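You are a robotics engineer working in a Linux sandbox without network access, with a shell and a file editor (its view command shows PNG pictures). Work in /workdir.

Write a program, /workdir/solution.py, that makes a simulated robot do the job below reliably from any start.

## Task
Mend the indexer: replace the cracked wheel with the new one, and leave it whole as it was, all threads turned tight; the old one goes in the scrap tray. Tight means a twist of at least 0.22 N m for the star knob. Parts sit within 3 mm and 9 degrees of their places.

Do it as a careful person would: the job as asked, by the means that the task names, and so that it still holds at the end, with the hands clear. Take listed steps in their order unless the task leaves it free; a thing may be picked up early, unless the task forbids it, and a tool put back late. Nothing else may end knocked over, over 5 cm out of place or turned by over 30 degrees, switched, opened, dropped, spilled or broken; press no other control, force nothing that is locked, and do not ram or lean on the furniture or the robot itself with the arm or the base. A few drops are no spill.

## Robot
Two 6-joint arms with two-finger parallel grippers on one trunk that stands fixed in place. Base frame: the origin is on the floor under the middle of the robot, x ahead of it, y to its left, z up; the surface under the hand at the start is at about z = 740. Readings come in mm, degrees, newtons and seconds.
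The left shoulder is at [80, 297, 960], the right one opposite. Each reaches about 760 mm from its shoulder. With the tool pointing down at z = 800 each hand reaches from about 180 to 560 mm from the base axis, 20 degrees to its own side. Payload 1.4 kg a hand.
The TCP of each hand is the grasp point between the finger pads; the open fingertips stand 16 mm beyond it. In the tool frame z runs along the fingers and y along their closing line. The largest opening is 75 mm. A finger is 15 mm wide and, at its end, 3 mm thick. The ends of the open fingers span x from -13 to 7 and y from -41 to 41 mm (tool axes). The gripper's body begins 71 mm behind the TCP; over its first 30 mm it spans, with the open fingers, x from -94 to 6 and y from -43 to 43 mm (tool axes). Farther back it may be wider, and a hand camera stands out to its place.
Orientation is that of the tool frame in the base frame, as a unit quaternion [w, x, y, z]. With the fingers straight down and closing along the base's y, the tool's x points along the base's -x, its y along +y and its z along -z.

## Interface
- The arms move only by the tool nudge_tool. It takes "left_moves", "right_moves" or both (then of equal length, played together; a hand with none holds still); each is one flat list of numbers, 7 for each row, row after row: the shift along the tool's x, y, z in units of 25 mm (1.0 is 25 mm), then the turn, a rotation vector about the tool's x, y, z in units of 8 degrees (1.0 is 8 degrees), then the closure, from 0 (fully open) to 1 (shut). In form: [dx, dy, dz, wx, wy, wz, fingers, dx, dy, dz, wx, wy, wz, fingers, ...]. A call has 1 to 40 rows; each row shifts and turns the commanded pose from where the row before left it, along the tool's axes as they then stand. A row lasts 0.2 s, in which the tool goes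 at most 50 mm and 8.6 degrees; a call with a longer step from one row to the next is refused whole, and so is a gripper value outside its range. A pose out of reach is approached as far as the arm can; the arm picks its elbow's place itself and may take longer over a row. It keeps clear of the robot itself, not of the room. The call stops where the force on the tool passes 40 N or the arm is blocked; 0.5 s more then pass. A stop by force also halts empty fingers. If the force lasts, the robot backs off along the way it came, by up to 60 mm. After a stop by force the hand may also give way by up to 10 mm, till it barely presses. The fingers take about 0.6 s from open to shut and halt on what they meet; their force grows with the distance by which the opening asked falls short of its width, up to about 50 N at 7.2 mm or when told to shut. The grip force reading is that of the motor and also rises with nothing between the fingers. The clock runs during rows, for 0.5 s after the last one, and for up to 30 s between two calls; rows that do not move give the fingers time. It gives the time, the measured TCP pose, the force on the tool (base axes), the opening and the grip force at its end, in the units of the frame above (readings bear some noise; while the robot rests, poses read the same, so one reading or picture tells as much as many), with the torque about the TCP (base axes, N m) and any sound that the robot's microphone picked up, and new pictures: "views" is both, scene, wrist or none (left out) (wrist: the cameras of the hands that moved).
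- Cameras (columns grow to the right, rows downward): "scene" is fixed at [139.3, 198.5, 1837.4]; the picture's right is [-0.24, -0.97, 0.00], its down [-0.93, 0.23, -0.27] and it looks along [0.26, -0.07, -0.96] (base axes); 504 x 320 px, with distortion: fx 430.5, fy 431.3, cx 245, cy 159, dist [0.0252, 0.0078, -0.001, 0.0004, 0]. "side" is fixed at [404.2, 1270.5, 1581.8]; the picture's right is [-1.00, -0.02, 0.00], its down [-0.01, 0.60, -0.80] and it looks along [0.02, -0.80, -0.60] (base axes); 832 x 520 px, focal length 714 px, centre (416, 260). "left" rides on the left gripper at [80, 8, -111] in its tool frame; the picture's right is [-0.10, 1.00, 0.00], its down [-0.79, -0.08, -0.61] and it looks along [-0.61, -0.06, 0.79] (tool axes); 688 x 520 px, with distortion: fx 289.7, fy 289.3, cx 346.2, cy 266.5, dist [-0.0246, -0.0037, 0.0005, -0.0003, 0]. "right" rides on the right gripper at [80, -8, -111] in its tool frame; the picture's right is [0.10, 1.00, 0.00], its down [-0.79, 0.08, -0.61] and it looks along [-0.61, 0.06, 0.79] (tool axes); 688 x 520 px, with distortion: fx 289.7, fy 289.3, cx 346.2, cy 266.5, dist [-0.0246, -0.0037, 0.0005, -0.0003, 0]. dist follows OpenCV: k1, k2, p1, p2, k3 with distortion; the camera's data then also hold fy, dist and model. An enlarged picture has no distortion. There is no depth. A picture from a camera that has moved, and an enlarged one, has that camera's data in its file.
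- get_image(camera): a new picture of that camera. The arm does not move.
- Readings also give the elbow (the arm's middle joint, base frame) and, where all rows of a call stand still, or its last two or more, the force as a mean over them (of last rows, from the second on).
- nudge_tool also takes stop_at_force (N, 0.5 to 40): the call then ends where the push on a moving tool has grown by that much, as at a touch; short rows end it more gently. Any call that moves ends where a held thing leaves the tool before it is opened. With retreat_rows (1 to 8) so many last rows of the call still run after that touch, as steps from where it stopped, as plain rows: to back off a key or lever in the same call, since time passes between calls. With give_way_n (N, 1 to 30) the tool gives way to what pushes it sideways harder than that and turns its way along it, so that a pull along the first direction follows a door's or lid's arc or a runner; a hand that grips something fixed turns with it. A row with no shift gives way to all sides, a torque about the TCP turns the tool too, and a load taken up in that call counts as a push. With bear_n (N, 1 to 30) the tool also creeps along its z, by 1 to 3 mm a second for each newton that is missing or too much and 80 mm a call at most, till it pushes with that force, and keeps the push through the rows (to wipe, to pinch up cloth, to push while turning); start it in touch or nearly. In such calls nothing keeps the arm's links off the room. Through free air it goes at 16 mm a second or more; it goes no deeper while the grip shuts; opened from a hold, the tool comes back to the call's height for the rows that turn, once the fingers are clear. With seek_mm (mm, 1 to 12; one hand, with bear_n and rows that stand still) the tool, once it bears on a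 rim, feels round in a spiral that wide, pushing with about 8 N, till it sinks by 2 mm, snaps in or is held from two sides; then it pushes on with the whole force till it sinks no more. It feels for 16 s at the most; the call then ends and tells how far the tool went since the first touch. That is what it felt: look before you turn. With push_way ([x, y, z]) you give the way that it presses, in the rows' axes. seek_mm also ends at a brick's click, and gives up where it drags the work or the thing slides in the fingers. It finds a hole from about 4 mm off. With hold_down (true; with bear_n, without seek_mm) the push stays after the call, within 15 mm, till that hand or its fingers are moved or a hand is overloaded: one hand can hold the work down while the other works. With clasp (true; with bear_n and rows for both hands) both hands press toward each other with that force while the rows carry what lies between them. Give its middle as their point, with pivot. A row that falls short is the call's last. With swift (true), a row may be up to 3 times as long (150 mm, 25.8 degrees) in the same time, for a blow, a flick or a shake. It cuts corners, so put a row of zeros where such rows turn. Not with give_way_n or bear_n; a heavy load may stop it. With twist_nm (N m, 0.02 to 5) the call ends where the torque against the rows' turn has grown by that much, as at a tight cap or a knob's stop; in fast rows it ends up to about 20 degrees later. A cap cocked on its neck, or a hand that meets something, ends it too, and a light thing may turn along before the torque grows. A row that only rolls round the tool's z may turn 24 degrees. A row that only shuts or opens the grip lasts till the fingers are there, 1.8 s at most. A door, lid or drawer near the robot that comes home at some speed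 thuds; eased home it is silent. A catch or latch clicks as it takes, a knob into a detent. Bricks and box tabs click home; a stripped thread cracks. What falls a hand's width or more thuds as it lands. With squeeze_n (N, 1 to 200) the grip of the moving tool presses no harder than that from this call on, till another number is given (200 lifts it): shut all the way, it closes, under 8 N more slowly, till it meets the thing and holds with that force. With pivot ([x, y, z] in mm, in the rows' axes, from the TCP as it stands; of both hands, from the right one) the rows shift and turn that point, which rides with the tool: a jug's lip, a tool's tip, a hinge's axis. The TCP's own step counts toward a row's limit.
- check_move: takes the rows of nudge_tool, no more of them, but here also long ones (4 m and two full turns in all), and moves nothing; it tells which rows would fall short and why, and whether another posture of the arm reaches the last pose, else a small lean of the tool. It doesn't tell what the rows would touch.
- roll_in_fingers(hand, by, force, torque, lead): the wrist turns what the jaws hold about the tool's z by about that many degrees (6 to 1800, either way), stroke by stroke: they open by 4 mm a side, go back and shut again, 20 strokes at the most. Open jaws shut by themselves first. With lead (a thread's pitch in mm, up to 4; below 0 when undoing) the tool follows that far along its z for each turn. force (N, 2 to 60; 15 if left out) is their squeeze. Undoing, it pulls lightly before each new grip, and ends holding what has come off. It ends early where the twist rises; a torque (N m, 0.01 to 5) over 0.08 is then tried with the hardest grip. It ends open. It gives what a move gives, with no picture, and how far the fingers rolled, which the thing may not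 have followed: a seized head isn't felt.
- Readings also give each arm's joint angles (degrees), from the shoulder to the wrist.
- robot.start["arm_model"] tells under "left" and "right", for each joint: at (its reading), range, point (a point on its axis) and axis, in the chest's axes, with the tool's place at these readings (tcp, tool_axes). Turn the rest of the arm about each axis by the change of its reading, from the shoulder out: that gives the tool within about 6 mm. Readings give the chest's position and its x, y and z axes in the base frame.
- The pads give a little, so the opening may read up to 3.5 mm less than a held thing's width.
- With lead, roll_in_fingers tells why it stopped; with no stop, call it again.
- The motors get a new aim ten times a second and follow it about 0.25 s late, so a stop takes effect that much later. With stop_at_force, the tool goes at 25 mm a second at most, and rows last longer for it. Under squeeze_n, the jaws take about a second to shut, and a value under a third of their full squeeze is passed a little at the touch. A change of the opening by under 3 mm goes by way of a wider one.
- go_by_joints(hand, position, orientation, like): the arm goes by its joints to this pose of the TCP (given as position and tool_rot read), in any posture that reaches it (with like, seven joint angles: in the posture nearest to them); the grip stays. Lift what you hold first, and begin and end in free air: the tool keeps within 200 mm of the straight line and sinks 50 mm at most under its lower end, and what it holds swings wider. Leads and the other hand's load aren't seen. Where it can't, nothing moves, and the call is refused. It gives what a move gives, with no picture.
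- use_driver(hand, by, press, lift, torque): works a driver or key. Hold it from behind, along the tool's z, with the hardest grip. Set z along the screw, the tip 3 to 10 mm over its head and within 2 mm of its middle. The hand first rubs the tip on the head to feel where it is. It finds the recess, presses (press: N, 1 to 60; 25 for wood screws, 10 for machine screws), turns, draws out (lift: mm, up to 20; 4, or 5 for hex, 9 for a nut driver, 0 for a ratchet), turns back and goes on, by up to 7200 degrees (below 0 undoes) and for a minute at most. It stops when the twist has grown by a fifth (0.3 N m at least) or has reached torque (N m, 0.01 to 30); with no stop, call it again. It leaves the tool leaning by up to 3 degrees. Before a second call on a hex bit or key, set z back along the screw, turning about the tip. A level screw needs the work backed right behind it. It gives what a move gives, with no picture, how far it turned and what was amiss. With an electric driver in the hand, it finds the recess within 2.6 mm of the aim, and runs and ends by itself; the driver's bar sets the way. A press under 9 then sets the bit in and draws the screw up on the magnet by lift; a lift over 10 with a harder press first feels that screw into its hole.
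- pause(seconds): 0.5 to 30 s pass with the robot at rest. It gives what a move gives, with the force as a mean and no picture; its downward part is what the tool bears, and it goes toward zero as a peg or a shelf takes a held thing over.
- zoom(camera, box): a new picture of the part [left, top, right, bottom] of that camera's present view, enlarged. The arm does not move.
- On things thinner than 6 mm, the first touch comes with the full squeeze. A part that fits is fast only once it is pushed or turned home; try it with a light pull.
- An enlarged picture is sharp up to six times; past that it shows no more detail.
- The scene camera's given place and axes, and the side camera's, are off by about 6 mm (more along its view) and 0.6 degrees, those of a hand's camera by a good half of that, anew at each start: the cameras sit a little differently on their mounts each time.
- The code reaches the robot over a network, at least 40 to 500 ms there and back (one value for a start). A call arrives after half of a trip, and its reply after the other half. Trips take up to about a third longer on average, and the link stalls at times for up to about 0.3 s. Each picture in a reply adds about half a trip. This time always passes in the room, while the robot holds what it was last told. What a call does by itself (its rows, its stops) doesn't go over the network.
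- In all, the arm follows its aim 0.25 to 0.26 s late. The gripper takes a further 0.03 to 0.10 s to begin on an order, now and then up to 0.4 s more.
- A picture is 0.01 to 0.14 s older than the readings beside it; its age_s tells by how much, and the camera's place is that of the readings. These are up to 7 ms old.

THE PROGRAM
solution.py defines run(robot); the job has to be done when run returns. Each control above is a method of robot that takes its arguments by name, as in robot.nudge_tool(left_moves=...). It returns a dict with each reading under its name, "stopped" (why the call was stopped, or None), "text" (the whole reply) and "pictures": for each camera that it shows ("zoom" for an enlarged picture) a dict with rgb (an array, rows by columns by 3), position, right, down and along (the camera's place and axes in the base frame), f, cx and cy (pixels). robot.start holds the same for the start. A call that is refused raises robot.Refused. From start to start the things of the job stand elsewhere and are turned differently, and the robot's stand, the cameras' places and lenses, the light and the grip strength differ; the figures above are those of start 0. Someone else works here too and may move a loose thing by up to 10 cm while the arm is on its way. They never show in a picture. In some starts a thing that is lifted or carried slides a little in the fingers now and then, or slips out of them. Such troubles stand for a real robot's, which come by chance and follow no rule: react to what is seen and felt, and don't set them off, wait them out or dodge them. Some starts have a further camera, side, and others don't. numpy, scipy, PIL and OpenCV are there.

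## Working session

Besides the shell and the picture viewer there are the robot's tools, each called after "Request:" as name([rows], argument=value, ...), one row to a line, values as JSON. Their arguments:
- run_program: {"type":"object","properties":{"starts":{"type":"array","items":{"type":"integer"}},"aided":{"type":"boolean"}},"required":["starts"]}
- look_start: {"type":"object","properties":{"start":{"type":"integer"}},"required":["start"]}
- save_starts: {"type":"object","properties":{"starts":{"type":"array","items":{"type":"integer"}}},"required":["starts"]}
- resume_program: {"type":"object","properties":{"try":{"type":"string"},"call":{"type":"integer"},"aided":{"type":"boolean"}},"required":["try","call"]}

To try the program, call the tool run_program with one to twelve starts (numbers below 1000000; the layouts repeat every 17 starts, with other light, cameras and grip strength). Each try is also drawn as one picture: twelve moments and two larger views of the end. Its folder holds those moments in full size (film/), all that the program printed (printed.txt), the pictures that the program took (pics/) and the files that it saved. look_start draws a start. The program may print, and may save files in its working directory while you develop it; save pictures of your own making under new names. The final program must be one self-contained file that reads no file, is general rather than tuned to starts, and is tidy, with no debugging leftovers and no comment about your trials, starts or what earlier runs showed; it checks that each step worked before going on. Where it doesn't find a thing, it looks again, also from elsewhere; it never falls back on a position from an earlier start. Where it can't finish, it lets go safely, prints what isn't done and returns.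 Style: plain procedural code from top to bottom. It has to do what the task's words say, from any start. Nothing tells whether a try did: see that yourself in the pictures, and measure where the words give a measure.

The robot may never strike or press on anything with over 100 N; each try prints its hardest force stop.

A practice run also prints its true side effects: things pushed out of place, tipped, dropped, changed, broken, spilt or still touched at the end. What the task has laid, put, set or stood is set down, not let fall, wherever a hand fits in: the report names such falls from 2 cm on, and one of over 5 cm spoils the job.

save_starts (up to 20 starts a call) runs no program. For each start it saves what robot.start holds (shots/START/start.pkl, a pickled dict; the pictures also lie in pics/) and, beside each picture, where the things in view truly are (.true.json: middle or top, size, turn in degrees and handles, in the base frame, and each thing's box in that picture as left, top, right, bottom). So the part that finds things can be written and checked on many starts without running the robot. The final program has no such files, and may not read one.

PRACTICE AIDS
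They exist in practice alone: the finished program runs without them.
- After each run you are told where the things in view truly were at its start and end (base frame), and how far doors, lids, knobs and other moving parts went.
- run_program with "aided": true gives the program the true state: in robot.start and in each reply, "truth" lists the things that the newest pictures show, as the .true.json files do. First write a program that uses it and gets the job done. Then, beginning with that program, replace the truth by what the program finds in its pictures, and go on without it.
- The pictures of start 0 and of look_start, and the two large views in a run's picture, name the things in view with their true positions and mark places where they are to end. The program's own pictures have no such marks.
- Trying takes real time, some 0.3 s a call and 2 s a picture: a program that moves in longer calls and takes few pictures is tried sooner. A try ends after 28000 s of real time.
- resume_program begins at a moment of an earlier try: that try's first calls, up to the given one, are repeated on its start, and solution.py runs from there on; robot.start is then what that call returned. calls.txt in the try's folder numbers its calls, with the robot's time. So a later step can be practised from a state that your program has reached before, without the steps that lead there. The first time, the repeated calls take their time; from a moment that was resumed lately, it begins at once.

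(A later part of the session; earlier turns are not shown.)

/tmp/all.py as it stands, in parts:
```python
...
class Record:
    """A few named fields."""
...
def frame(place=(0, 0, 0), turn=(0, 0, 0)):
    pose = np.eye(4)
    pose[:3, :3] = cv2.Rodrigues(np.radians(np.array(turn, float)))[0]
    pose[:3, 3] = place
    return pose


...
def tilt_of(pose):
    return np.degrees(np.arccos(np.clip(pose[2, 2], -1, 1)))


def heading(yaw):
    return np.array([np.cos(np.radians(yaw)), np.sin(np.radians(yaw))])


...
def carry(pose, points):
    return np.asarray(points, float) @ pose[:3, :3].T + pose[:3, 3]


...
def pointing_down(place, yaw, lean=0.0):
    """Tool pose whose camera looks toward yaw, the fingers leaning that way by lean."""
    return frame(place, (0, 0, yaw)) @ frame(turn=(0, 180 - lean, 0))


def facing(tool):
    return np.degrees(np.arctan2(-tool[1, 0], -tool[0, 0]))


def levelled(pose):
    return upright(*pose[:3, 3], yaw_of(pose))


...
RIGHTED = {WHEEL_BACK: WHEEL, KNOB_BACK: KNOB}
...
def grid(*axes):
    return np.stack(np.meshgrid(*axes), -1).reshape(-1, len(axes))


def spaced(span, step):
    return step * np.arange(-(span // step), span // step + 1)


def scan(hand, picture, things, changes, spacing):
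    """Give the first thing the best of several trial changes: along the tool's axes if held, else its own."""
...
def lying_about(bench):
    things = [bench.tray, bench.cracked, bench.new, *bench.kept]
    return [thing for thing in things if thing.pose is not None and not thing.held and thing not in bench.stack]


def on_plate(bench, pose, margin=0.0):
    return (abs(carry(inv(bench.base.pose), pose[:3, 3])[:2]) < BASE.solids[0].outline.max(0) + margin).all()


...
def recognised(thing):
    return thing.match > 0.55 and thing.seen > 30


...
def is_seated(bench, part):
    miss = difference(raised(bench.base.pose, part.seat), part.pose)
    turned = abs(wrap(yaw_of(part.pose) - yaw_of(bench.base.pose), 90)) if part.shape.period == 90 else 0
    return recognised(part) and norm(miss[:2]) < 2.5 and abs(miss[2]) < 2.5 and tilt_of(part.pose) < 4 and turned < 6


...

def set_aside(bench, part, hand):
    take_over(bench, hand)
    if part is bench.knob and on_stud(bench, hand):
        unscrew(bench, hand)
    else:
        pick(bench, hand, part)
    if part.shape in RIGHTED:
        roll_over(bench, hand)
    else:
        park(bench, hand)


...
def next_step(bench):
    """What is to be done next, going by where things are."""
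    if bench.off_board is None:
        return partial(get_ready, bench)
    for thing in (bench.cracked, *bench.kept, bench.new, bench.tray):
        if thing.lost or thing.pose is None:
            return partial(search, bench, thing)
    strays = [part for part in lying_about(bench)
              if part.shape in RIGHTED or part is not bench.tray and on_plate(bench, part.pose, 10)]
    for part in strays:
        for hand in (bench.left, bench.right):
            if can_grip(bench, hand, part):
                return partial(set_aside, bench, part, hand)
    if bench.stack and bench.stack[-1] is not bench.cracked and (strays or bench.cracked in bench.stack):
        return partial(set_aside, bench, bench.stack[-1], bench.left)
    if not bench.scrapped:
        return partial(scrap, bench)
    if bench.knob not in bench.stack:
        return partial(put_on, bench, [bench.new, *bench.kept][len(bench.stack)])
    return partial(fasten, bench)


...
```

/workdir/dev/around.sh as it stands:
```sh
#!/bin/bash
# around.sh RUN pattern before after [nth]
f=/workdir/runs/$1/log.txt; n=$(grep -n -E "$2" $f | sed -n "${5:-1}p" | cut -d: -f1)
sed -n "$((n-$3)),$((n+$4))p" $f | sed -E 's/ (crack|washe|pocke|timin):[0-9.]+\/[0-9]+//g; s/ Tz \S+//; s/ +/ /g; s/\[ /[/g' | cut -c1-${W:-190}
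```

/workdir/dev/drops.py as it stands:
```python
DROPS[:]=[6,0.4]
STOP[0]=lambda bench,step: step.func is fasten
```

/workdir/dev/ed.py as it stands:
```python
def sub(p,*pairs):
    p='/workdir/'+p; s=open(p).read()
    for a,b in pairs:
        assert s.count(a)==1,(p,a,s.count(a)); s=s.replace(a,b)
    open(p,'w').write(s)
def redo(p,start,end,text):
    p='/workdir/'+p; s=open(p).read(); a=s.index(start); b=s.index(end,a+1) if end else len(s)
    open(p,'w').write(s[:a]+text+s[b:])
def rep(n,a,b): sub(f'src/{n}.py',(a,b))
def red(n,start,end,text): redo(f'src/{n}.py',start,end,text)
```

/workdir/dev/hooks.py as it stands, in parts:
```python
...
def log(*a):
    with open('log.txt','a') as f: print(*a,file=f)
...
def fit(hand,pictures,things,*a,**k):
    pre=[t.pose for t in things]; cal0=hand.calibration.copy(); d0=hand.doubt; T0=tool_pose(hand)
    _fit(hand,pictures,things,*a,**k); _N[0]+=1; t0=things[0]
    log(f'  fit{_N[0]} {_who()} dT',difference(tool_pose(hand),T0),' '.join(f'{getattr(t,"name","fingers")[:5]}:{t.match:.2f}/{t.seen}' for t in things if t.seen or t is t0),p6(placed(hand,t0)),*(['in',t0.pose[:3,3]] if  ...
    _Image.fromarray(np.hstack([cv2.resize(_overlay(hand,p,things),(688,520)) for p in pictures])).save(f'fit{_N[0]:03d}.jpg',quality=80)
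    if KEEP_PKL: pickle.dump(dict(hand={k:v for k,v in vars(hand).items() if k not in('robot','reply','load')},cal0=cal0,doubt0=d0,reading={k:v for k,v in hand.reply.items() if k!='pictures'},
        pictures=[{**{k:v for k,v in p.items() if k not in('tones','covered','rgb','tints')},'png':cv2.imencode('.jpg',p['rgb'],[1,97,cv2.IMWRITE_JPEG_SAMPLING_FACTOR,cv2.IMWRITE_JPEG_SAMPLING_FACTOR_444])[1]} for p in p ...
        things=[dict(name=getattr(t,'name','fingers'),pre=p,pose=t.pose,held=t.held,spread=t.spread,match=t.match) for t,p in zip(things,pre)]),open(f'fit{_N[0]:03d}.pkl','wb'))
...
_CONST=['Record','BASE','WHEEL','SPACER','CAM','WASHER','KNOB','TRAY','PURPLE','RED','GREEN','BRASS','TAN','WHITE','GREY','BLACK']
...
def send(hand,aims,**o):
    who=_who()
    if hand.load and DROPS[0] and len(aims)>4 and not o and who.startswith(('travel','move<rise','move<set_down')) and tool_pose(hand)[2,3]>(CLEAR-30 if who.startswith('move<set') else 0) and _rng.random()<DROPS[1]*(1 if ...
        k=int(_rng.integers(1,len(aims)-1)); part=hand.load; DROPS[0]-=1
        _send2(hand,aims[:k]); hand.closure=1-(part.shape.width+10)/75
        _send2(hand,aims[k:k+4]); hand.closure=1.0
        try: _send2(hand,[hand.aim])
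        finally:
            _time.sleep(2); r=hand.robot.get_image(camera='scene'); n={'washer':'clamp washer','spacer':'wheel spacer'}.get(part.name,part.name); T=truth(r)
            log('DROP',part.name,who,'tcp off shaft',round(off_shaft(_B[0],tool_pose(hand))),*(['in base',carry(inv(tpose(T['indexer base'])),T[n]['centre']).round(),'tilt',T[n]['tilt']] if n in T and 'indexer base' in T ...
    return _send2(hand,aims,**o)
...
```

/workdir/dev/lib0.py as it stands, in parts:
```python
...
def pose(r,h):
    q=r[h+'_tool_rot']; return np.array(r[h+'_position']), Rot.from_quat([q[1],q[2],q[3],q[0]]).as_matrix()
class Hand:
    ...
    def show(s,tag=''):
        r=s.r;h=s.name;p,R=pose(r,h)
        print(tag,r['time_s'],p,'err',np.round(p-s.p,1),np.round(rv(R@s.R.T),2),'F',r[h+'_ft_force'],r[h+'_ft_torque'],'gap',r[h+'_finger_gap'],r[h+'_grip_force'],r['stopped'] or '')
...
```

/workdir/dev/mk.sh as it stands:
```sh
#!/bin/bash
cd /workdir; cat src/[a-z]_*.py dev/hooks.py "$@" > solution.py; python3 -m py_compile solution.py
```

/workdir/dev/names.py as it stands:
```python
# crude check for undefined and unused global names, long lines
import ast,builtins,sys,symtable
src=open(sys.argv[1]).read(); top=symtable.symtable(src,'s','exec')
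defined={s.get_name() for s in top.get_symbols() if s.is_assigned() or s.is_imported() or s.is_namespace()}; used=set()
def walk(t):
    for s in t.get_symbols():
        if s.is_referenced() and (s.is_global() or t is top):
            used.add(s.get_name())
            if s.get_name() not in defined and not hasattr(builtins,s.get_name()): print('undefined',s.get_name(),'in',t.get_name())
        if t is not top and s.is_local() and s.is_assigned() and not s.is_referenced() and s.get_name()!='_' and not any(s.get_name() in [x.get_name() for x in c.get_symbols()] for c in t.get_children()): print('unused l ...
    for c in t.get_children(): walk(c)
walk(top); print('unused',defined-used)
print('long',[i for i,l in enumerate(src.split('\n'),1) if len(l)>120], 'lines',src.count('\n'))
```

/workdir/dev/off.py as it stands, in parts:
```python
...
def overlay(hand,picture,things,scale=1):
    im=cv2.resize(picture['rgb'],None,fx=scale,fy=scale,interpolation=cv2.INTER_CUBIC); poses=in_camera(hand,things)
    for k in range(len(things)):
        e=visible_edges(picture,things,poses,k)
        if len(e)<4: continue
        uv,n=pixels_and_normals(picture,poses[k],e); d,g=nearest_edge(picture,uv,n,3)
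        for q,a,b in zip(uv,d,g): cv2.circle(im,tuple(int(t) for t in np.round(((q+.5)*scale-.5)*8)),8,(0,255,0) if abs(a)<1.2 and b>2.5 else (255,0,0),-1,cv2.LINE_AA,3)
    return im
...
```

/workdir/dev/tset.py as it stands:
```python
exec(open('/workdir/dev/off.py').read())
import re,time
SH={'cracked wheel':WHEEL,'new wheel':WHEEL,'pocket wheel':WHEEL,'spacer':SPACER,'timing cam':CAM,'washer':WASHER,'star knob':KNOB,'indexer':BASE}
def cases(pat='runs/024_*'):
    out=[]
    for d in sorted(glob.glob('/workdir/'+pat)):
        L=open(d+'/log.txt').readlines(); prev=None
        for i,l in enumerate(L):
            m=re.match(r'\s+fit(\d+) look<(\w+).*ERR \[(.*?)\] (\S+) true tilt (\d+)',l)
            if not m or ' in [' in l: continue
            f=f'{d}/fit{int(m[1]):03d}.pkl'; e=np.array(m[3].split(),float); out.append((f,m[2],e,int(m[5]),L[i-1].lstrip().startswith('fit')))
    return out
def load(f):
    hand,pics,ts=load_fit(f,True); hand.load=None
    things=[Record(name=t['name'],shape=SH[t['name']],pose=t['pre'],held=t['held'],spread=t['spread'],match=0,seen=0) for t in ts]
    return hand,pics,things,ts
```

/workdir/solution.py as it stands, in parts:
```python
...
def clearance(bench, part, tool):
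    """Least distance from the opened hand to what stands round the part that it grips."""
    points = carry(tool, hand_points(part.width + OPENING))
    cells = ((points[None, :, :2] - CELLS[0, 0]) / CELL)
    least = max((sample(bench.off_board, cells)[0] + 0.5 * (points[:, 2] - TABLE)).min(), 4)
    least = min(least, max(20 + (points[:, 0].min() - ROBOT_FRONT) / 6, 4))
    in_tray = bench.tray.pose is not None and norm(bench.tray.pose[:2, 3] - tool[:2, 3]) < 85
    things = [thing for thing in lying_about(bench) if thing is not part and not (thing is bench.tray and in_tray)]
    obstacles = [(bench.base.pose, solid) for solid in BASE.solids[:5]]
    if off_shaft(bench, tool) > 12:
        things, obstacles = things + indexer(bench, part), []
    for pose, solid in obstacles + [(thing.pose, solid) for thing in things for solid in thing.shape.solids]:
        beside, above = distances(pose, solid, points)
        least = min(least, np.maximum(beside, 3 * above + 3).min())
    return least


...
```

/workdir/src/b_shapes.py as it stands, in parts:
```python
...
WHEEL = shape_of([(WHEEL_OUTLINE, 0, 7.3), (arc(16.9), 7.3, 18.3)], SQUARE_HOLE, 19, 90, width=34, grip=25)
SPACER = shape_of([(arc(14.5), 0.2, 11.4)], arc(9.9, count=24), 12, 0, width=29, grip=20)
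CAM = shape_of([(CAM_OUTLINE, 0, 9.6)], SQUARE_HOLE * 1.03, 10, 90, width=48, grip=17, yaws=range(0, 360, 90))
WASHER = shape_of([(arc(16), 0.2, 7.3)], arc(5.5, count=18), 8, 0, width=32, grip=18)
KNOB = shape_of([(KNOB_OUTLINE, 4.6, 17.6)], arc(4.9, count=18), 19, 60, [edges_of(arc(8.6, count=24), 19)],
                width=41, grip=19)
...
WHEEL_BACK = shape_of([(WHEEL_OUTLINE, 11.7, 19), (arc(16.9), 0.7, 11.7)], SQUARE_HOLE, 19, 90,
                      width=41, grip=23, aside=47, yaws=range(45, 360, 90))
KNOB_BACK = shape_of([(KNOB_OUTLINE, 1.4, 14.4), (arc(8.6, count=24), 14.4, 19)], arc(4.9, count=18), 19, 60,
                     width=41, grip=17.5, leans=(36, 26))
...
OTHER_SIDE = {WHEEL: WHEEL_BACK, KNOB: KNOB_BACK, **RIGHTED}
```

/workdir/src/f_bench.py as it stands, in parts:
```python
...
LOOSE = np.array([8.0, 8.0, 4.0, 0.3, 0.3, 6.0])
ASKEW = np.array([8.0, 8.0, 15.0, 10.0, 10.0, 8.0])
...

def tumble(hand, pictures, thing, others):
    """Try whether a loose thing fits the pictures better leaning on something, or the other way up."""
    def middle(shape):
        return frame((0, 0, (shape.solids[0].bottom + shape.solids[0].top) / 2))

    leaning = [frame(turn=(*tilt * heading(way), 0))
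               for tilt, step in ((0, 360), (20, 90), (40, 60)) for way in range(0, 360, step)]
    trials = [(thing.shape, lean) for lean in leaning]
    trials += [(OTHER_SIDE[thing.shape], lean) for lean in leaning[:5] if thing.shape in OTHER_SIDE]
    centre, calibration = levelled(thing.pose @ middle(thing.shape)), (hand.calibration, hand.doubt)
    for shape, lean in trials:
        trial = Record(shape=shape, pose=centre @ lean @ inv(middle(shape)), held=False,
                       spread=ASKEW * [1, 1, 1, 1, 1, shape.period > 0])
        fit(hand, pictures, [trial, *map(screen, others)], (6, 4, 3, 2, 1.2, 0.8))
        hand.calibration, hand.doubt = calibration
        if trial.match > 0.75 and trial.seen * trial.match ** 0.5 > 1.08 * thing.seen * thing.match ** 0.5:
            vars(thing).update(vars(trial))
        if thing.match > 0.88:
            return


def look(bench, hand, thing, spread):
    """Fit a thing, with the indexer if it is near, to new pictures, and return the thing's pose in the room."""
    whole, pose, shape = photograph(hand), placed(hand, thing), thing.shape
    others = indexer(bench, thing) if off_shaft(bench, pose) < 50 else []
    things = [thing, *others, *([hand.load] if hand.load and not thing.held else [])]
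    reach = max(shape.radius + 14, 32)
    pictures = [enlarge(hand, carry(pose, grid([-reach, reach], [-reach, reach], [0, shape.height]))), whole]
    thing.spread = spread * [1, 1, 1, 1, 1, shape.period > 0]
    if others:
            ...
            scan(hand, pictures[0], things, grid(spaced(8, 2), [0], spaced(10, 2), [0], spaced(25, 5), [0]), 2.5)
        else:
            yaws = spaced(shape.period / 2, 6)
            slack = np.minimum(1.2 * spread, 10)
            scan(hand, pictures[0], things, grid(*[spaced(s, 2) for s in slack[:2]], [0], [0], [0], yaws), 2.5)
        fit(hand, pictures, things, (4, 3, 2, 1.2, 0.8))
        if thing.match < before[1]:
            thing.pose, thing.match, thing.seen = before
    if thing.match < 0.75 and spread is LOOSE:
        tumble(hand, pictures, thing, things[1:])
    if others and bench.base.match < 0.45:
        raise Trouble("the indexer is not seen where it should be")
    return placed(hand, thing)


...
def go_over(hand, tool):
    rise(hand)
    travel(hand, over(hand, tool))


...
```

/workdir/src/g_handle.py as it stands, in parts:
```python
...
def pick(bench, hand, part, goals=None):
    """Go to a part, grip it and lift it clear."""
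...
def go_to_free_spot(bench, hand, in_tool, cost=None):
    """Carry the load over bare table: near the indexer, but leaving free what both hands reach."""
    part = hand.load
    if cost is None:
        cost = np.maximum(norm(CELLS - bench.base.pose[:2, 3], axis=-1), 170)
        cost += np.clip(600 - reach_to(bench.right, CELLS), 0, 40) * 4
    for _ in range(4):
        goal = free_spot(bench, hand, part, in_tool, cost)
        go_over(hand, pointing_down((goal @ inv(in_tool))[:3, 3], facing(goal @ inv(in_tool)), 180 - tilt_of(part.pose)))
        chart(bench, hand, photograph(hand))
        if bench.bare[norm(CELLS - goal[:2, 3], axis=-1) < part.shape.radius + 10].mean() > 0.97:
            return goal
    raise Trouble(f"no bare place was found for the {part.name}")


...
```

```bash
cd /workdir && cat > dev/ttest.py <<'E'
exec(open('/workdir/dev/tset.py').read())
NAMES={WHEEL:'W',WHEEL_BACK:'WB',KNOB:'K',KNOB_BACK:'KB',SPACER:'S',CAM:'C',WASHER:'A'}
def trial(f,e,tilt,show=None):
    hand,pics,things,ts=load(f); thing=things[0]
    truth=carry(ts[0]['pose'],[0,0,thing.shape.height/2])-e
    thing.spread=LOOSE*[1,1,1,1,1,thing.shape.period>0]; first=thing.pose
    t0=time.process_time()
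    fit(hand,pics,things); m0=thing.match
    if thing.match<0.75:
        before=thing.pose,thing.match,thing.seen; thing.pose=first
        yaws=spaced(thing.shape.period/2,6); slack=np.minimum(1.2*LOOSE,10)
        scan(hand,pics[0],things,grid(*[spaced(s,2) for s in slack[:2]],[0],[0],[0],yaws),2.5)
        fit(hand,pics,things,(4,3,2,1.2,0.8))
        if thing.match<before[1]: thing.pose,thing.match,thing.seen=before
    m1=thing.match; s1=thing.seen
    if thing.match<0.75: tumble(hand,pics,thing,things[1:])
    err=carry(thing.pose,[0,0,thing.shape.height/2])-truth
    if show is not None: show.append(cv2.resize(overlay(hand,pics[0],things),(400,302)))
    return f"{f[18:-4]} {thing.name[:5]} true {tilt:3d} | {m1:.2f}/{s1} -> {NAMES[thing.shape]} {thing.match:.2f}/{thing.seen} tilt {tilt_of(thing.pose):.0f} err {err.round(0)} {time.process_time()-t0:.0f}s"
if __name__=='__main__':
    sel=pickle.load(open('/tmp/sel.pkl','rb')); k,n=int(sys.argv[1]),int(sys.argv[2])
    for f,who,e,tilt,name in sel[k::n]: print(trial(f,e,tilt),flush=True)
E
(OMP_NUM_THREADS=1 python3 dev/ttest.py 0 2 > /tmp/a.txt 2>&1 &) ; OMP_NUM_THREADS=1 python3 dev/ttest.py 1 2 > /tmp/b.txt 2>&1; sleep 15; sort /tmp/a.txt /tmp/b.txt | cut -c1-120
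```

```text
start51/fit047 crack true   8 | 0.50/128 -> W 0.95/255 tilt 8 err [ 2. -4. -1.] 1s
start51/fit050 crack true   8 | 0.95/382 -> W 0.95/382 tilt 8 err [ 1. -2.  1.] 0s
start51/fit051 crack true   8 | 0.96/336 -> W 0.96/336 tilt 9 err [ 1. -2.  1.] 0s
start51/fit053 crack true 160 | 0.30/125 -> WB 0.89/277 tilt 20 err [ 0. -2. -0.] 4s
start51/fit069 crack true 160 | 0.27/112 -> WB 0.91/293 tilt 20 err [2. 0. 3.] 4s
start51/fit080 crack true 160 | 0.64/264 -> WB 0.95/291 tilt 20 err [-1.  1.  2.] 4s
start51/fit082 crack true 160 | 0.64/250 -> WB 0.96/271 tilt 20 err [-2.  1.  2.] 4s
start51/fit084 crack true 160 | 0.62/256 -> WB 0.94/285 tilt 20 err [-0.  0.  2.] 4s
start51/fit088 crack true 161 | 0.49/198 -> WB 0.95/286 tilt 19 err [-0. -1.  1.] 4s
start51/fit090 crack true 161 | 0.31/127 -> WB 0.88/280 tilt 19 err [ 0. -3.  0.] 4s
start51/fit098 crack true 161 | 0.64/262 -> WB 0.95/288 tilt 19 err [-1. -2.  1.] 4s
start51/fit100 crack true 161 | 0.65/254 -> WB 0.96/272 tilt 19 err [-1. -1.  1.] 3s
start51/fit102 crack true 161 | 0.63/259 -> WB 0.95/287 tilt 19 err [-1. -2.  1.] 3s
start51/fit106 crack true 162 | 0.61/248 -> WB 0.93/277 tilt 19 err [ 0. -4. -1.] 3s
start51/fit108 crack true 162 | 0.64/247 -> WB 0.96/265 tilt 19 err [-2. -2. -1.] 3s
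start54/fit162 pocke true  16 | 0.29/102 -> W 0.91/309 tilt 16 err [-1.  0. -1.] 1s
start54/fit166 pocke true  16 | 0.95/384 -> W 0.95/384 tilt 16 err [-2.  0. -2.] 0s
start54/fit167 pocke true  16 | 0.94/346 -> W 0.94/346 tilt 16 err [-2.  0. -2.] 0s
start57/fit035 pocke true  15 | 0.38/160 -> W 0.96/403 tilt 15 err [ 1.  2. -3.] 1s
start58/fit046 pocke true   7 | 0.52/219 -> W 0.91/376 tilt 7 err [ 2. -1. -3.] 1s
start58/fit052 space true  38 | 0.42/66 -> S 0.89/140 tilt 37 err [ 1. -2. -5.] 1s
start58/fit068 space true  38 | 0.52/79 -> S 0.52/79 tilt 0 err [-1.  4. -6.] 3s
start58/fit075 crack true  16 | 0.29/122 -> W 0.90/377 tilt 15 err [ 1. -5.  5.] 1s
start58/fit082 crack true  16 | 0.28/112 -> W 0.91/369 tilt 15 err [-8. -7. -2.] 1s
start58/fit084 crack true  16 | 0.44/184 -> W 0.94/386 tilt 15 err [-7. -9. -4.] 1s
start58/fit087 crack true  16 | 0.90/368 -> W 0.90/368 tilt 15 err [-8. -7. -2.] 0s
start58/fit088 crack true  16 | 0.93/360 -> W 0.93/360 tilt 15 err [-9. -6. -2.] 0s
start59/fit092 pocke true  14 | 0.32/126 -> W 0.87/327 tilt 14 err [ 1.  4. -3.] 5s
start59/fit096 pocke true  14 | 0.93/373 -> W 0.93/373 tilt 14 err [ 0.  2. -2.] 0s
start59/fit097 pocke true  14 | 0.95/362 -> W 0.95/362 tilt 14 err [ 0.  3. -2.] 0s
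start60/fit020 star  true 180 | 0.93/198 -> K 0.93/198 tilt 0 err [ 0.  1. -4.] 0s
start60/fit021 star  true 180 | 0.66/151 -> KB 0.90/228 tilt 0 err [ 1.  2. -1.] 3s
start60/fit023 star  true 180 | 0.56/127 -> KB 0.94/238 tilt 0 err [ 1.  2. -1.] 3s
start60/fit025 star  true 180 | 0.81/182 -> K 0.81/182 tilt 0 err [ 1.  2. -3.] 0s
start60/fit026 star  true 180 | 0.66/150 -> KB 0.93/235 tilt 0 err [ 0.  1. -2.] 3s
start60/fit067 new w true   9 | 0.57/237 -> W 0.94/398 tilt 9 err [-0. -2. -5.] 1s
start60/fit069 new w true   9 | 0.46/183 -> W 0.95/382 tilt 9 err [-1. -3. -5.] 1s
start60/fit071 new w true   9 | 0.54/227 -> W 0.93/393 tilt 9 err [-0. -3. -5.] 1s
start60/fit074 new w true   9 | 0.95/369 -> W 0.95/369 tilt 9 err [-1. -1. -4.] 0s
start60/fit075 new w true   9 | 0.95/329 -> W 0.95/329 tilt 9 err [-1. -1. -4.] 0s
start61/fit020 star  true 152 | 0.50/113 -> KB 0.85/217 tilt 28 err [-0.  2. -2.] 4s
start61/fit125 star  true 158 | 0.55/125 -> KB 0.76/197 tilt 22 err [-2.  2. -2.] 4s
start61/fit127 star  true 158 | 0.53/120 -> KB 0.76/195 tilt 22 err [-2.  3. -1.] 4s
start61/fit129 star  true 158 | 0.51/111 -> KB 0.82/208 tilt 22 err [ 0.  2. -0.] 4s
start61/fit133 star  true 158 | 0.36/81 -> K 0.36/81 tilt 6 err [-3.  5. -2.] 4s
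start61/fit135 star  true 158 | 0.43/97 -> KB 0.81/209 tilt 23 err [1. 2. 0.] 4s
start61/fit193 star  true 180 | 0.68/155 -> K 0.68/155 tilt 0 err [-4.  2. -2.] 4s
start61/fit195 star  true 180 | 0.67/152 -> K 0.67/152 tilt 0 err [-3.  2. -2.] 4s
start61/fit197 star  true 180 | 0.69/157 -> K 0.69/157 tilt 0 err [-3.  2. -2.] 4s
start63/fit039 space true  12 | 0.69/109 -> S 0.86/136 tilt 13 err [-3.  0. -5.] 2s
start63/fit054 crack true   6 | 0.75/261 -> W 0.90/318 tilt 6 err [-4.  3. -1.] 1s
start63/fit055 crack true   6 | 0.37/142 -> W 0.91/356 tilt 6 err [-4.  2. -0.] 1s
start63/fit057 crack true   6 | 0.59/250 -> W 0.89/378 tilt 5 err [-5.  4. -2.] 1s
start63/fit059 crack true   6 | 0.62/241 -> W 0.92/345 tilt 5 err [-4.  4. -2.] 1s
start63/fit061 crack true   6 | 0.68/237 -> W 0.92/311 tilt 5 err [-4.  4. -2.] 1s
start65/fit047 crack true  11 | 0.37/142 -> W 0.94/359 tilt 11 err [ 1. -3. -2.] 1s
start65/fit050 crack true  11 | 0.96/381 -> W 0.96/381 tilt 11 err [-1. -1. -2.] 0s
start65/fit051 crack true  11 | 0.93/361 -> W 0.93/361 tilt 11 err [-1. -1. -2.] 0s
start65/fit052 crack true  11 | 0.54/223 -> W 0.91/377 tilt 11 err [ 2. -4. -3.] 1s
start65/fit055 crack true  11 | 0.95/379 -> W 0.95/379 tilt 11 err [ 1. -3. -2.] 0s
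start66/fit033 pocke true   6 | 0.64/275 -> W 0.81/343 tilt 6 err [-3.  4. -3.] 3s
start66/fit074 pocke true   6 | 0.60/237 -> W 0.86/332 tilt 6 err [-4.  3. -4.] 4s
start66/fit076 pocke true   6 | 0.59/213 -> W 0.86/307 tilt 6 err [-4.  3. -4.] 4s
start66/fit079 pocke true  39 | 0.27/107 -> W 0.27/107 tilt 0 err [-5. -2. -7.] 8s
start66/fit095 pocke true  39 | 0.38/140 -> W 0.84/315 tilt 39 err [-0.  0.  1.] 8s
start66/fit111 pocke true  39 | 0.25/93 -> W 0.25/93 tilt 0 err [ -7.   0. -22.] 9s
start66/fit127 pocke true  39 | 0.33/128 -> W 0.86/357 tilt 39 err [-0.  0.  1.] 9s
start66/fit143 pocke true  39 | 0.26/96 -> W 0.93/320 tilt 39 err [ 0.  0. -0.] 4s
start67/fit056 crack true  16 | 0.44/186 -> W 0.88/368 tilt 16 err [-7. -7. -5.] 5s
start67/fit059 crack true  16 | 0.87/336 -> W 0.87/336 tilt 16 err [-7. -2. -2.] 1s
start67/fit061 crack true  16 | 0.92/337 -> W 0.92/337 tilt 16 err [-7. -2. -3.] 0s
start67/fit069 new w true  10 | 0.57/228 -> W 0.96/377 tilt 10 err [-1. -2. -2.] 1s
start67/fit071 new w true  10 | 0.48/191 -> W 0.94/370 tilt 9 err [-3. -0. -4.] 1s
start67/fit073 new w true  10 | 0.58/243 -> W 0.92/380 tilt 9 err [-2.  1. -4.] 1s
start67/fit075 new w true  10 | 0.56/224 -> W 0.94/357 tilt 9 err [-3.  1. -4.] 1s
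start67/fit077 new w true  10 | 0.51/182 -> W 0.93/320 tilt 9 err [-4.  0. -5.] 1s
```

```bash
cd /workdir && cat > /tmp/t2.py <<'E'
__name__='x'
exec(open('/workdir/dev/ttest.py').read())
k,n=int(sys.argv[1]),int(sys.argv[2])
C=cases()
out=[]
for f,who,e,tilt,again in C:
    if again: continue
    d=pickle.load(open(f,'rb')); t=d['things'][0]
    if t['name']=='star knob' and t['spread'][0]>7: out.append((f,who,e,tilt))
for f,who,e,tilt in out[k::n]:
    hand,pics,things,ts=load(f); th=things[0]; th.pose=ts[0]['pose']
    res=[]
    cal=hand.calibration,hand.doubt
    for shape in (KNOB,KNOB_BACK):
        hand.calibration,hand.doubt=cal
        mid=lambda s: frame((0,0,(s.solids[0].bottom+s.solids[0].top)/2))
        tr=Record(shape=shape,pose=levelled(ts[0]['pose']@mid(KNOB))@inv(mid(shape)),held=False,spread=ASKEW)
        fit(hand,pics,[tr,*map(screen,things[1:])],(6,4,3,2,1.2,0.8))
        res.append(f'{NAMES[shape]} {tr.match:.2f}/{tr.seen} z{tr.pose[2,3]:.0f} t{tilt_of(tr.pose):.0f}')
    print(f[18:-4],who,tilt,f"{ts[0]['match']:.2f}",*res,flush=True)
E
(OMP_NUM_THREADS=1 python3 /tmp/t2.py 0 2 > /tmp/a.txt 2>&1 &) ; OMP_NUM_THREADS=1 python3 /tmp/t2.py 1 2 > /tmp/b.txt 2>&1; sleep 8; sort /tmp/a.txt /tmp/b.txt | cut -c1-120
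```

```text
start51/fit023 look_for 0 0.96 K 0.95/208 z740 t0 KB 0.68/167 z742 t6
start52/fit021 look_for 0 0.92 K 0.91/208 z739 t0 KB 0.69/175 z742 t0
start52/fit118 look_for 0 0.96 K 0.94/207 z738 t1 KB 0.72/176 z740 t6
start54/fit022 look_for 0 0.92 K 0.93/211 z739 t0 KB 0.71/179 z739 t6
start54/fit202 look_for 0 0.32 K 0.94/214 z737 t0 KB 0.64/165 z739 t5
start57/fit021 look_for 0 0.96 K 0.96/219 z741 t0 KB 0.66/167 z743 t6
start57/fit140 look_for 0 0.96 K 0.96/219 z741 t0 KB 0.65/164 z742 t6
start58/fit024 sight 0 0.33 K 0.40/92 z766 t5 KB 0.48/119 z761 t6
start59/fit022 sight 0 0.92 K 0.91/210 z739 t0 KB 0.67/172 z742 t1
start59/fit127 look_for 0 0.32 K 0.92/205 z737 t1 KB 0.61/150 z741 t8
start60/fit020 sight 180 0.94 K 0.92/199 z750 t1 KB 0.93/230 z753 t1
start60/fit021 look_for 180 0.66 K 0.78/177 z749 t4 KB 0.89/227 z752 t0
start60/fit025 sight 180 0.81 K 0.88/203 z748 t4 KB 0.90/228 z753 t0
start60/fit026 look_for 180 0.66 K 0.87/199 z750 t5 KB 0.93/235 z754 t0
start60/fit032 sight 180 0.66 K 0.83/191 z737 t6 KB 0.85/217 z740 t1
start60/fit119 look_for 180 0.40 K 0.75/163 z735 t6 KB 0.80/196 z738 t1
start61/fit020 sight 152 0.49 K 0.51/117 z747 t3 KB 0.50/127 z750 t2
start61/fit125 look_for 158 0.31 K 0.48/108 z743 t6 KB 0.45/115 z747 t6
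start61/fit129 sight 158 0.43 K 0.55/124 z747 t6 KB 0.49/126 z747 t7
start61/fit133 look_for 158 0.36 K 0.46/106 z742 t12 KB 0.74/190 z746 t21
start61/fit135 sight 158 0.41 K 0.43/98 z746 t7 KB 0.48/123 z744 t10
start61/fit147 sight 158 0.47 K 0.50/112 z747 t9 KB 0.46/118 z745 t9
start61/fit155 look_for 158 0.24 K 0.32/72 z730 t3 KB 0.36/89 z732 t3
start61/fit157 sight 158 0.26 K 0.31/73 z754 t0 KB 0.27/69 z757 t1
start61/fit173 look_for 158 0.50 K 0.53/115 z750 t12 KB 0.80/204 z747 t22
start61/fit175 sight 158 0.47 K 0.60/129 z747 t11 KB 0.47/120 z745 t9
start61/fit179 look_for 158 0.30 K 0.49/105 z740 t6 KB 0.79/201 z746 t22
start61/fit181 sight 158 0.50 K 0.58/125 z747 t8 KB 0.55/134 z749 t7
start61/fit185 look_for 158 0.61 K 0.49/105 z746 t2 KB 0.43/105 z750 t7
start61/fit193 look_for 180 0.68 K 0.72/165 z738 t4 KB 0.72/185 z742 t4
start61/fit195 look_for 180 0.65 K 0.70/160 z739 t4 KB 0.74/188 z742 t1
start63/fit021 look_for 0 0.89 K 0.88/201 z739 t0 KB 0.65/165 z739 t5
start63/fit185 look_for 0 0.10 K 0.15/33 z741 t5 KB 0.14/35 z745 t3
start63/fit187 sight 0 0.80 K 0.80/183 z737 t0 KB 0.68/172 z740 t4
start63/fit188 look_for 0 0.86 K 0.86/197 z738 t0 KB 0.71/177 z738 t4
start65/fit021 look_for 0 0.93 K 0.90/197 z740 t0 KB 0.69/169 z742 t6
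start65/fit109 look_for 0 0.27 K 0.93/215 z738 t0 KB 0.68/172 z740 t6
start66/fit020 sight 0 0.93 K 0.92/210 z739 t0 KB 0.78/197 z742 t4
start67/fit020 sight 0 0.89 K 0.89/202 z751 t0 KB 0.70/180 z754 t5
start67/fit021 look_for 0 0.96 K 0.98/213 z752 t0 KB 0.60/146 z757 t6
start67/fit024 sight 0 0.30 K 0.33/75 z748 t12 KB 0.31/79 z749 t8
```

```bash
cd /workdir && python3 - <<'E'
import sys; sys.path.insert(0,'dev')
from ed import *
red('f_bench','def tumble(','def look(','''def tumble(hand, pictures, thing, others):
    """Try whether a loose thing fits the pictures better leaning on something, or the other way up."""
    def middle(shape):
        return frame((0, 0, (shape.solids[0].bottom + shape.solids[0].top) / 2))

    leans = [(*tilt * heading(way), 0) for tilt, step in ((0, 360), (20, 90), (40, 60)) for way in range(0, 360, step)]
    shapes = [thing.shape, *([OTHER_SIDE[thing.shape]] if thing.shape in OTHER_SIDE else [])]
    centre, calibration = levelled(thing.pose @ middle(thing.shape)), (hand.calibration, hand.doubt)
    for lean in leans:
        for shape in shapes:
            trial = Record(shape=shape, pose=centre @ frame(turn=lean) @ inv(middle(shape)), held=False,
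                           spread=ASKEW * [1, 1, 1, 1, 1, shape.period > 0])
            fit(hand, pictures, [trial, *map(screen, others)], (6, 4, 3, 2, 1.2, 0.8))
            hand.calibration, hand.doubt = calibration
            if trial.match > 0.72 and trial.seen * trial.match ** 0.5 > 1.08 * thing.seen * thing.match ** 0.5:
                vars(thing).update(vars(trial))
        if thing.match > 0.8:
            return


''')
rep('f_bench','''    if thing.match < 0.75 and spread is LOOSE:''','''    if spread is LOOSE:''')
rep('g_handle','''        go_over(hand, pointing_down((goal @ inv(in_tool))[:3, 3], facing(goal @ inv(in_tool)), 180 - tilt_of(part.pose)))
''','''        tool = goal @ inv(in_tool)
        go_over(hand, pointing_down(tool[:3, 3], facing(tool), 180 - tilt_of(part.pose)))
''')
sub('dev/hooks.py',("'TRAY',","'TRAY','WHEEL_BACK','KNOB_BACK',"))
sub('dev/drops.py',("part.width","part.shape.width"))
sub('dev/ttest.py',("    if thing.match<0.75: tumble","    tumble"))
E
cat > /tmp/t3.py <<'E'
__name__='x'
exec(open('/workdir/dev/ttest.py').read())
k,n=int(sys.argv[1]),int(sys.argv[2])
out=[]
for f,who,e,tilt,again in cases():
    if again or tilt>2: continue
    d=pickle.load(open(f,'rb')); t=d['things'][0]
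    if t['spread'][0]>7 and abs(e).max()<8: out.append((f,who,e,tilt))
print(len(out))
for f,who,e,tilt in out[k::n]: print(trial(f,e,tilt),flush=True)
E
(OMP_NUM_THREADS=1 python3 /tmp/t3.py 0 2 > /tmp/a.txt 2>&1 &) ; OMP_NUM_THREADS=1 python3 /tmp/t3.py 1 2 > /tmp/b.txt 2>&1; sleep 20; cat /tmp/a.txt /tmp/b.txt | wc -l;  sort /tmp/a.txt /tmp/b.txt | grep -v ' tilt [012] .* [012]s$' | cut -c1-120; grep -c 'B 0' /tmp/a.txt /tmp/b.txt
```

```text
170
168
168
start54/fit141 space true   0 | 0.67/105 -> S 0.67/105 tilt 0 err [ 3.  2. -1.] 3s
start57/fit055 new w true   0 | 0.70/279 -> W 0.70/279 tilt 0 err [ 1.  2. -1.] 6s
start59/fit077 space true   0 | 0.70/109 -> S 0.70/109 tilt 0 err [-2. -3. -1.] 3s
start63/fit052 crack true   2 | 0.86/349 -> W 0.86/349 tilt 4 err [-4.  3. -0.] 1s
/tmp/a.txt:0
/tmp/b.txt:0Traceback (most recent call last):
  File "<stdin>", line 30, in <module>
  File "/workdir/dev/ed.py", line 4, in sub
    assert s.count(a)==1,(p,a,s.count(a)); s=s.replace(a,b)
           ^^^^^^^^^^^^^
AssertionError: ('/workdir/dev/drops.py', 'part.width', 0)
```

```bash
cd /workdir && python3 - <<'E'
import sys; sys.path.insert(0,'dev')
from ed import *
sub('dev/ttest.py',("    if thing.match<0.75: tumble","    tumble"))
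E
(OMP_NUM_THREADS=1 python3 /tmp/t3.py 0 2 > /tmp/a.txt 2>&1 &) ; OMP_NUM_THREADS=1 python3 /tmp/t3.py 1 2 > /tmp/b.txt 2>&1; sleep 20; cat /tmp/a.txt /tmp/b.txt | wc -l;  sort /tmp/a.txt /tmp/b.txt | grep -v ' tilt [012] .* [012]s$' | cut -c1-120; grep -c 'B 0' /tmp/a.txt /tmp/b.txt
```

```text
170
168
168
start54/fit121 space true   0 | 0.77/121 -> S 0.85/128 tilt 12 err [ 5.  1. -8.] 1s
start54/fit141 space true   0 | 0.67/105 -> S 0.67/105 tilt 0 err [ 3.  2. -1.] 3s
start57/fit026 washe true   0 | 0.88/127 -> A 0.97/139 tilt 3 err [0. 2. 1.] 0s
start57/fit042 space true   0 | 0.81/128 -> S 0.94/141 tilt 14 err [ 5. -1. -5.] 0s
start57/fit055 new w true   0 | 0.70/279 -> W 0.70/279 tilt 0 err [ 1.  2. -1.] 5s
start58/fit032 washe true   0 | 0.81/118 -> A 0.93/136 tilt 3 err [-0. -1. -0.] 0s
start59/fit040 space true   0 | 0.85/135 -> S 0.91/144 tilt 3 err [2. 1. 1.] 0s
start63/fit052 crack true   2 | 0.86/349 -> W 0.86/349 tilt 4 err [-4.  3. -0.] 1s
/tmp/a.txt:0
/tmp/b.txt:0
```

```bash
cd /workdir && python3 - <<'E'
import sys; sys.path.insert(0,'dev')
from ed import *
rep('f_bench','''    if spread is LOOSE:''','''    if spread is LOOSE and (thing.match < 0.75 or shape in OTHER_SIDE):''')
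sub('dev/ttest.py',("    tumble(","    if thing.match<0.75 or thing.shape in OTHER_SIDE: tumble("))
rep('h_job','''    strays = [part for part in lying_about(bench)
              if part.shape in RIGHTED or part is not bench.tray and on_plate(bench, part.pose, 10)]
''','''    strays = [part for part in lying_about(bench)
              if on_its_back(bench, part) or part is not bench.tray and on_plate(bench, part.pose, 10)]
''')
rep('h_job','''    if part.shape in RIGHTED:
        roll_over''','''    if on_its_back(bench, part):
        roll_over''')
rep('h_job','''def set_aside(''','''def on_its_back(bench, part):
    return part.shape in RIGHTED and part is not bench.cracked


def set_aside(''')
rep('g_handle','''    return recognised(part) and norm(miss[:2]) < 2.5 and abs(miss[2]) < 2.5 and tilt_of(part.pose) < 4 and turned < 6
''','''    in_place = norm(miss[:2]) < 2.5 and abs(miss[2]) < 2.5 and tilt_of(part.pose) < 4 and turned < 6
    return recognised(part) and in_place and part.shape not in RIGHTED
''')
E
cat src/[a-z]_*.py > /tmp/all.py; python3 dev/names.py /tmp/all.py | grep -v 'unused local'; dev/mk.sh dev/full.py
```

```text
unused {'run'}
long [] lines 1686
```

Request:
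run_program(starts=[68,69], aided=true)

```text
start 68: the program ran to its end; ended at 1148 s after 582 calls; force stops 0; side effects: none; picture: runs/027_start68/film.png
truly, at the start (base frame, mm): indexer base middle [424.0, 162.0, 806.0], turned -104.0 degrees; new wheel middle [401.0, 530.0, 753.0], turned -135.0 degrees; pocket wheel middle [424.0, 162.0, 830.0], turned -104.0 degrees; timing cam middle [424.0, 162.0, 845.0], turned -104.0 degrees; clamp washer middle [424.0, 162.0, 854.0], turned -104.0 degrees; star knob middle [424.0, 162.0, 867.0], turned -104.0 degrees; cracked wheel middle [424.0, 162.0, 799.0], turned -104.0 degrees; scrap tray top [449.0, -80.0, 744.0], turned -88.0 degrees; scrap tray middle [449.0, -80.0, 754.0], turned -88.0 degrees; spares tray middle [426.0, 502.0, 745.0], turned -100.0 degrees
truly, at the end (base frame, mm): indexer base middle [424.0, 162.0, 806.0], turned -104.0 degrees; new wheel middle [424.0, 162.0, 799.0], turned 166.0 degrees; pocket wheel middle [424.0, 162.0, 830.0], turned -107.0 degrees; timing cam middle [424.0, 162.0, 844.0], turned -110.0 degrees; clamp washer middle [425.0, 162.0, 853.0], turned -114.0 degrees; star knob middle [424.0, 162.0, 867.0], turned 107.0 degrees; cracked wheel middle [454.0, -81.0, 753.0], turned -135.0 degrees; scrap tray top [449.0, -80.0, 744.0], turned -88.0 degrees; spares tray middle [426.0, 502.0, 745.0], turned -100.0 degrees; scrap tray middle [449.0, -80.0, 754.0], turned -88.0 degrees
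The indexer is mended.

start 69: the program ran to its end; ended at 1194 s after 596 calls; force stops 0; side effects: none; picture: runs/027_start69/film.png
truly, at the start (base frame, mm): indexer base middle [349.0, 62.0, 806.0], turned -91.0 degrees; new wheel middle [366.0, 245.0, 749.0], turned 39.0 degrees; pocket wheel middle [349.0, 62.0, 830.0], turned -91.0 degrees; timing cam middle [349.0, 62.0, 845.0], turned -91.0 degrees; clamp washer middle [349.0, 62.0, 854.0], turned -91.0 degrees; star knob middle [349.0, 62.0, 867.0], turned -91.0 degrees; cracked wheel middle [349.0, 62.0, 799.0], turned -91.0 degrees; scrap tray top [399.0, -201.0, 744.0], turned -87.0 degrees; scrap tray middle [399.0, -201.0, 754.0], turned -87.0 degrees; spares tray middle [368.0, 413.0, 745.0], turned -82.0 degrees
truly, at the end (base frame, mm): indexer base middle [349.0, 62.0, 806.0], turned -91.0 degrees; new wheel middle [349.0, 62.0, 799.0], turned -91.0 degrees; pocket wheel middle [349.0, 62.0, 830.0], turned -94.0 degrees; timing cam middle [349.0, 62.0, 844.0], turned -96.0 degrees; clamp washer middle [350.0, 62.0, 853.0], turned 171.0 degrees; star knob middle [349.0, 62.0, 867.0], turned 123.0 degrees; cracked wheel middle [395.0, -214.0, 753.0], turned 135.0 degrees; scrap tray top [399.0, -201.0, 744.0], turned -87.0 degrees; spares tray middle [368.0, 413.0, 745.0], turned -82.0 degrees; scrap tray middle [399.0, -201.0, 754.0], turned -87.0 degrees
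Trouble: the washer is not where it was
The indexer is mended.
```

```bash
cd /workdir; W=190 dev/around.sh 027_start69 TROUBLE 10 14
```

```text
 fit102 tumble<look<look_for<pick dT [0.08 -0.06 0.05 -0. -0.01 -0. ] finge:0.04/6 [485.85 294.63 738.15 -75.08 20.05] 
 fit103 tumble<look<look_for<pick dT [-0.02 0. -0.02 -0. 0. 0. ] finge:0.03/4 [485.08 294.84 739.44 -75.02 20.2 ] 
 fit104 tumble<look<look_for<pick dT [-0.11 0.11 -0.08 0. 0.02 0.01] finge:0.03/5 [485.42 292.53 741.34 -75.03 19.36] 
 fit105 tumble<look<look_for<pick dT [0.04 -0.07 0.03 -0. -0.01 -0. ] finge:0.03/4 [485.17 293.12 738.75 -75.02 19.97] 
 fit106 tumble<look<look_for<pick dT [0.07 -0.06 0.06 -0. -0.01 -0. ] finge:0.04/6 [487.27 295.04 739.03 -75.59 36.87] 
 fit107 tumble<look<look_for<pick dT [0.06 -0.04 0.04 -0. -0.01 -0. ] finge:0.02/3 [485.33 296.86 738.76 -68.14 39.8 ] 
 fit108 tumble<look<look_for<pick dT [0. 0. 0. 0. -0. 0.] finge:0.01/2 [483.39 295.37 739.68 -82.02 40. ] 
 fit109 tumble<look<look_for<pick dT [-0.07 0.04 -0.05 0. 0.01 0. ] finge:0.03/4 [484.43 293.05 741.27 -75.11 39.77] 
 fit110 tumble<look<look_for<pick dT [0.03 -0.09 0.03 -0. -0. -0.01] finge:0.03/4 [484.4 292.8 740.02 -67.95 39.9 ] 
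 fit111 tumble<look<look_for<pick dT [0.05 -0.04 0.03 -0. -0.01 -0. ] finge:0.03/4 [486.15 292.53 739.76 -82.07 40.26] 
TROUBLE the washer is not where it was
c441 t=866.8 l move<rise<recover<worked [476.4 301.4 909.9] yaw 0 lean 0.4 F [-8.1, -0.3, -2.2] gap 50.4 
STATE 12 call 441
===== search washer cpu 127
 sightings washer 742.0 1.58@[540. 274.] 0.42@[483. 213.] 0.30@[673. 296.]
 sightings washer 753.0 0.08@[411. 155.] 0.07@[383. 99.] 0.06@[412. 120.]
 sightings washer 839.3 0.06@[370. 157.] 0.05@[403. 190.] 0.04@[375. 190.]
 sightings washer 828.3 0.05@[404. 181.] 0.05@[363. 147.] 0.04@[366. 185.]
 sightings washer 784.0 0.08@[407. 171.] 0.08@[359. 104.] 0.06@[409. 149.]
 sightings washer 849.6 0.07@[379. 198.] 0.06@[370. 166.] 0.04@[393. 143.]
 sightings washer 850.0 0.07@[379. 198.] 0.06@[370. 167.] 0.04@[408. 153.]
 fit112 look<sight<find<<genexpr> dT [0.03 -0.05 1.45 -0.02 -0.18 -0. ] [542.82 273.92 739.11 0. 0.03] ERR [1. 0.6 -0.9] 0.0 true tilt 0
STATE 13 call 444
===== put_on washer cpu 129
c445 t=875.8 l travel<go_over<pick<put_on [493.5 275.8 915.6] yaw 59 lean 0.2 F [8.9, -1.0, 0.9] gap 50.4 
```

```bash
cd /workdir && cat > dev/flip.py <<'E'
KNOB_UP=Record(**{**vars(KNOB),'leans':KNOB_BACK.leans})
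_CONST.append('KNOB_UP'); _FL=[0]; _next3=next_step; _ro=roll_over
def report_knob(bench,tag):
    r=bench.left.robot.get_image(camera='scene'); T=truth(r).get('star knob')
    log('KNOB',tag,T and (T['centre'],T['tilt'])); print('KNOB',tag,T and T['tilt'])
def roll_over(bench,hand):
    _ro(bench,hand); report_knob(bench,'after roll')
def flip(bench):
    k=bench.knob; k.shape=KNOB_UP; RIGHTED[KNOB_UP]=KNOB_BACK; _FL[0]+=1
    try:
        pick(bench,bench.left,k); roll_over(bench,bench.left)
    finally:
        if k.shape is KNOB_UP: k.shape=KNOB
def next_step(bench):
    step=_next3(bench); k=bench.knob
    if k not in bench.stack and not k.lost and k.shape is KNOB:
        if _FL[0]>=2: bench.tight=True; return lambda:None
        log('===== FLIP'); return partial(flip,bench)
    return step
MOST_STEPS=11
E
dev/mk.sh dev/flip.py
```

```text
(no output)
```

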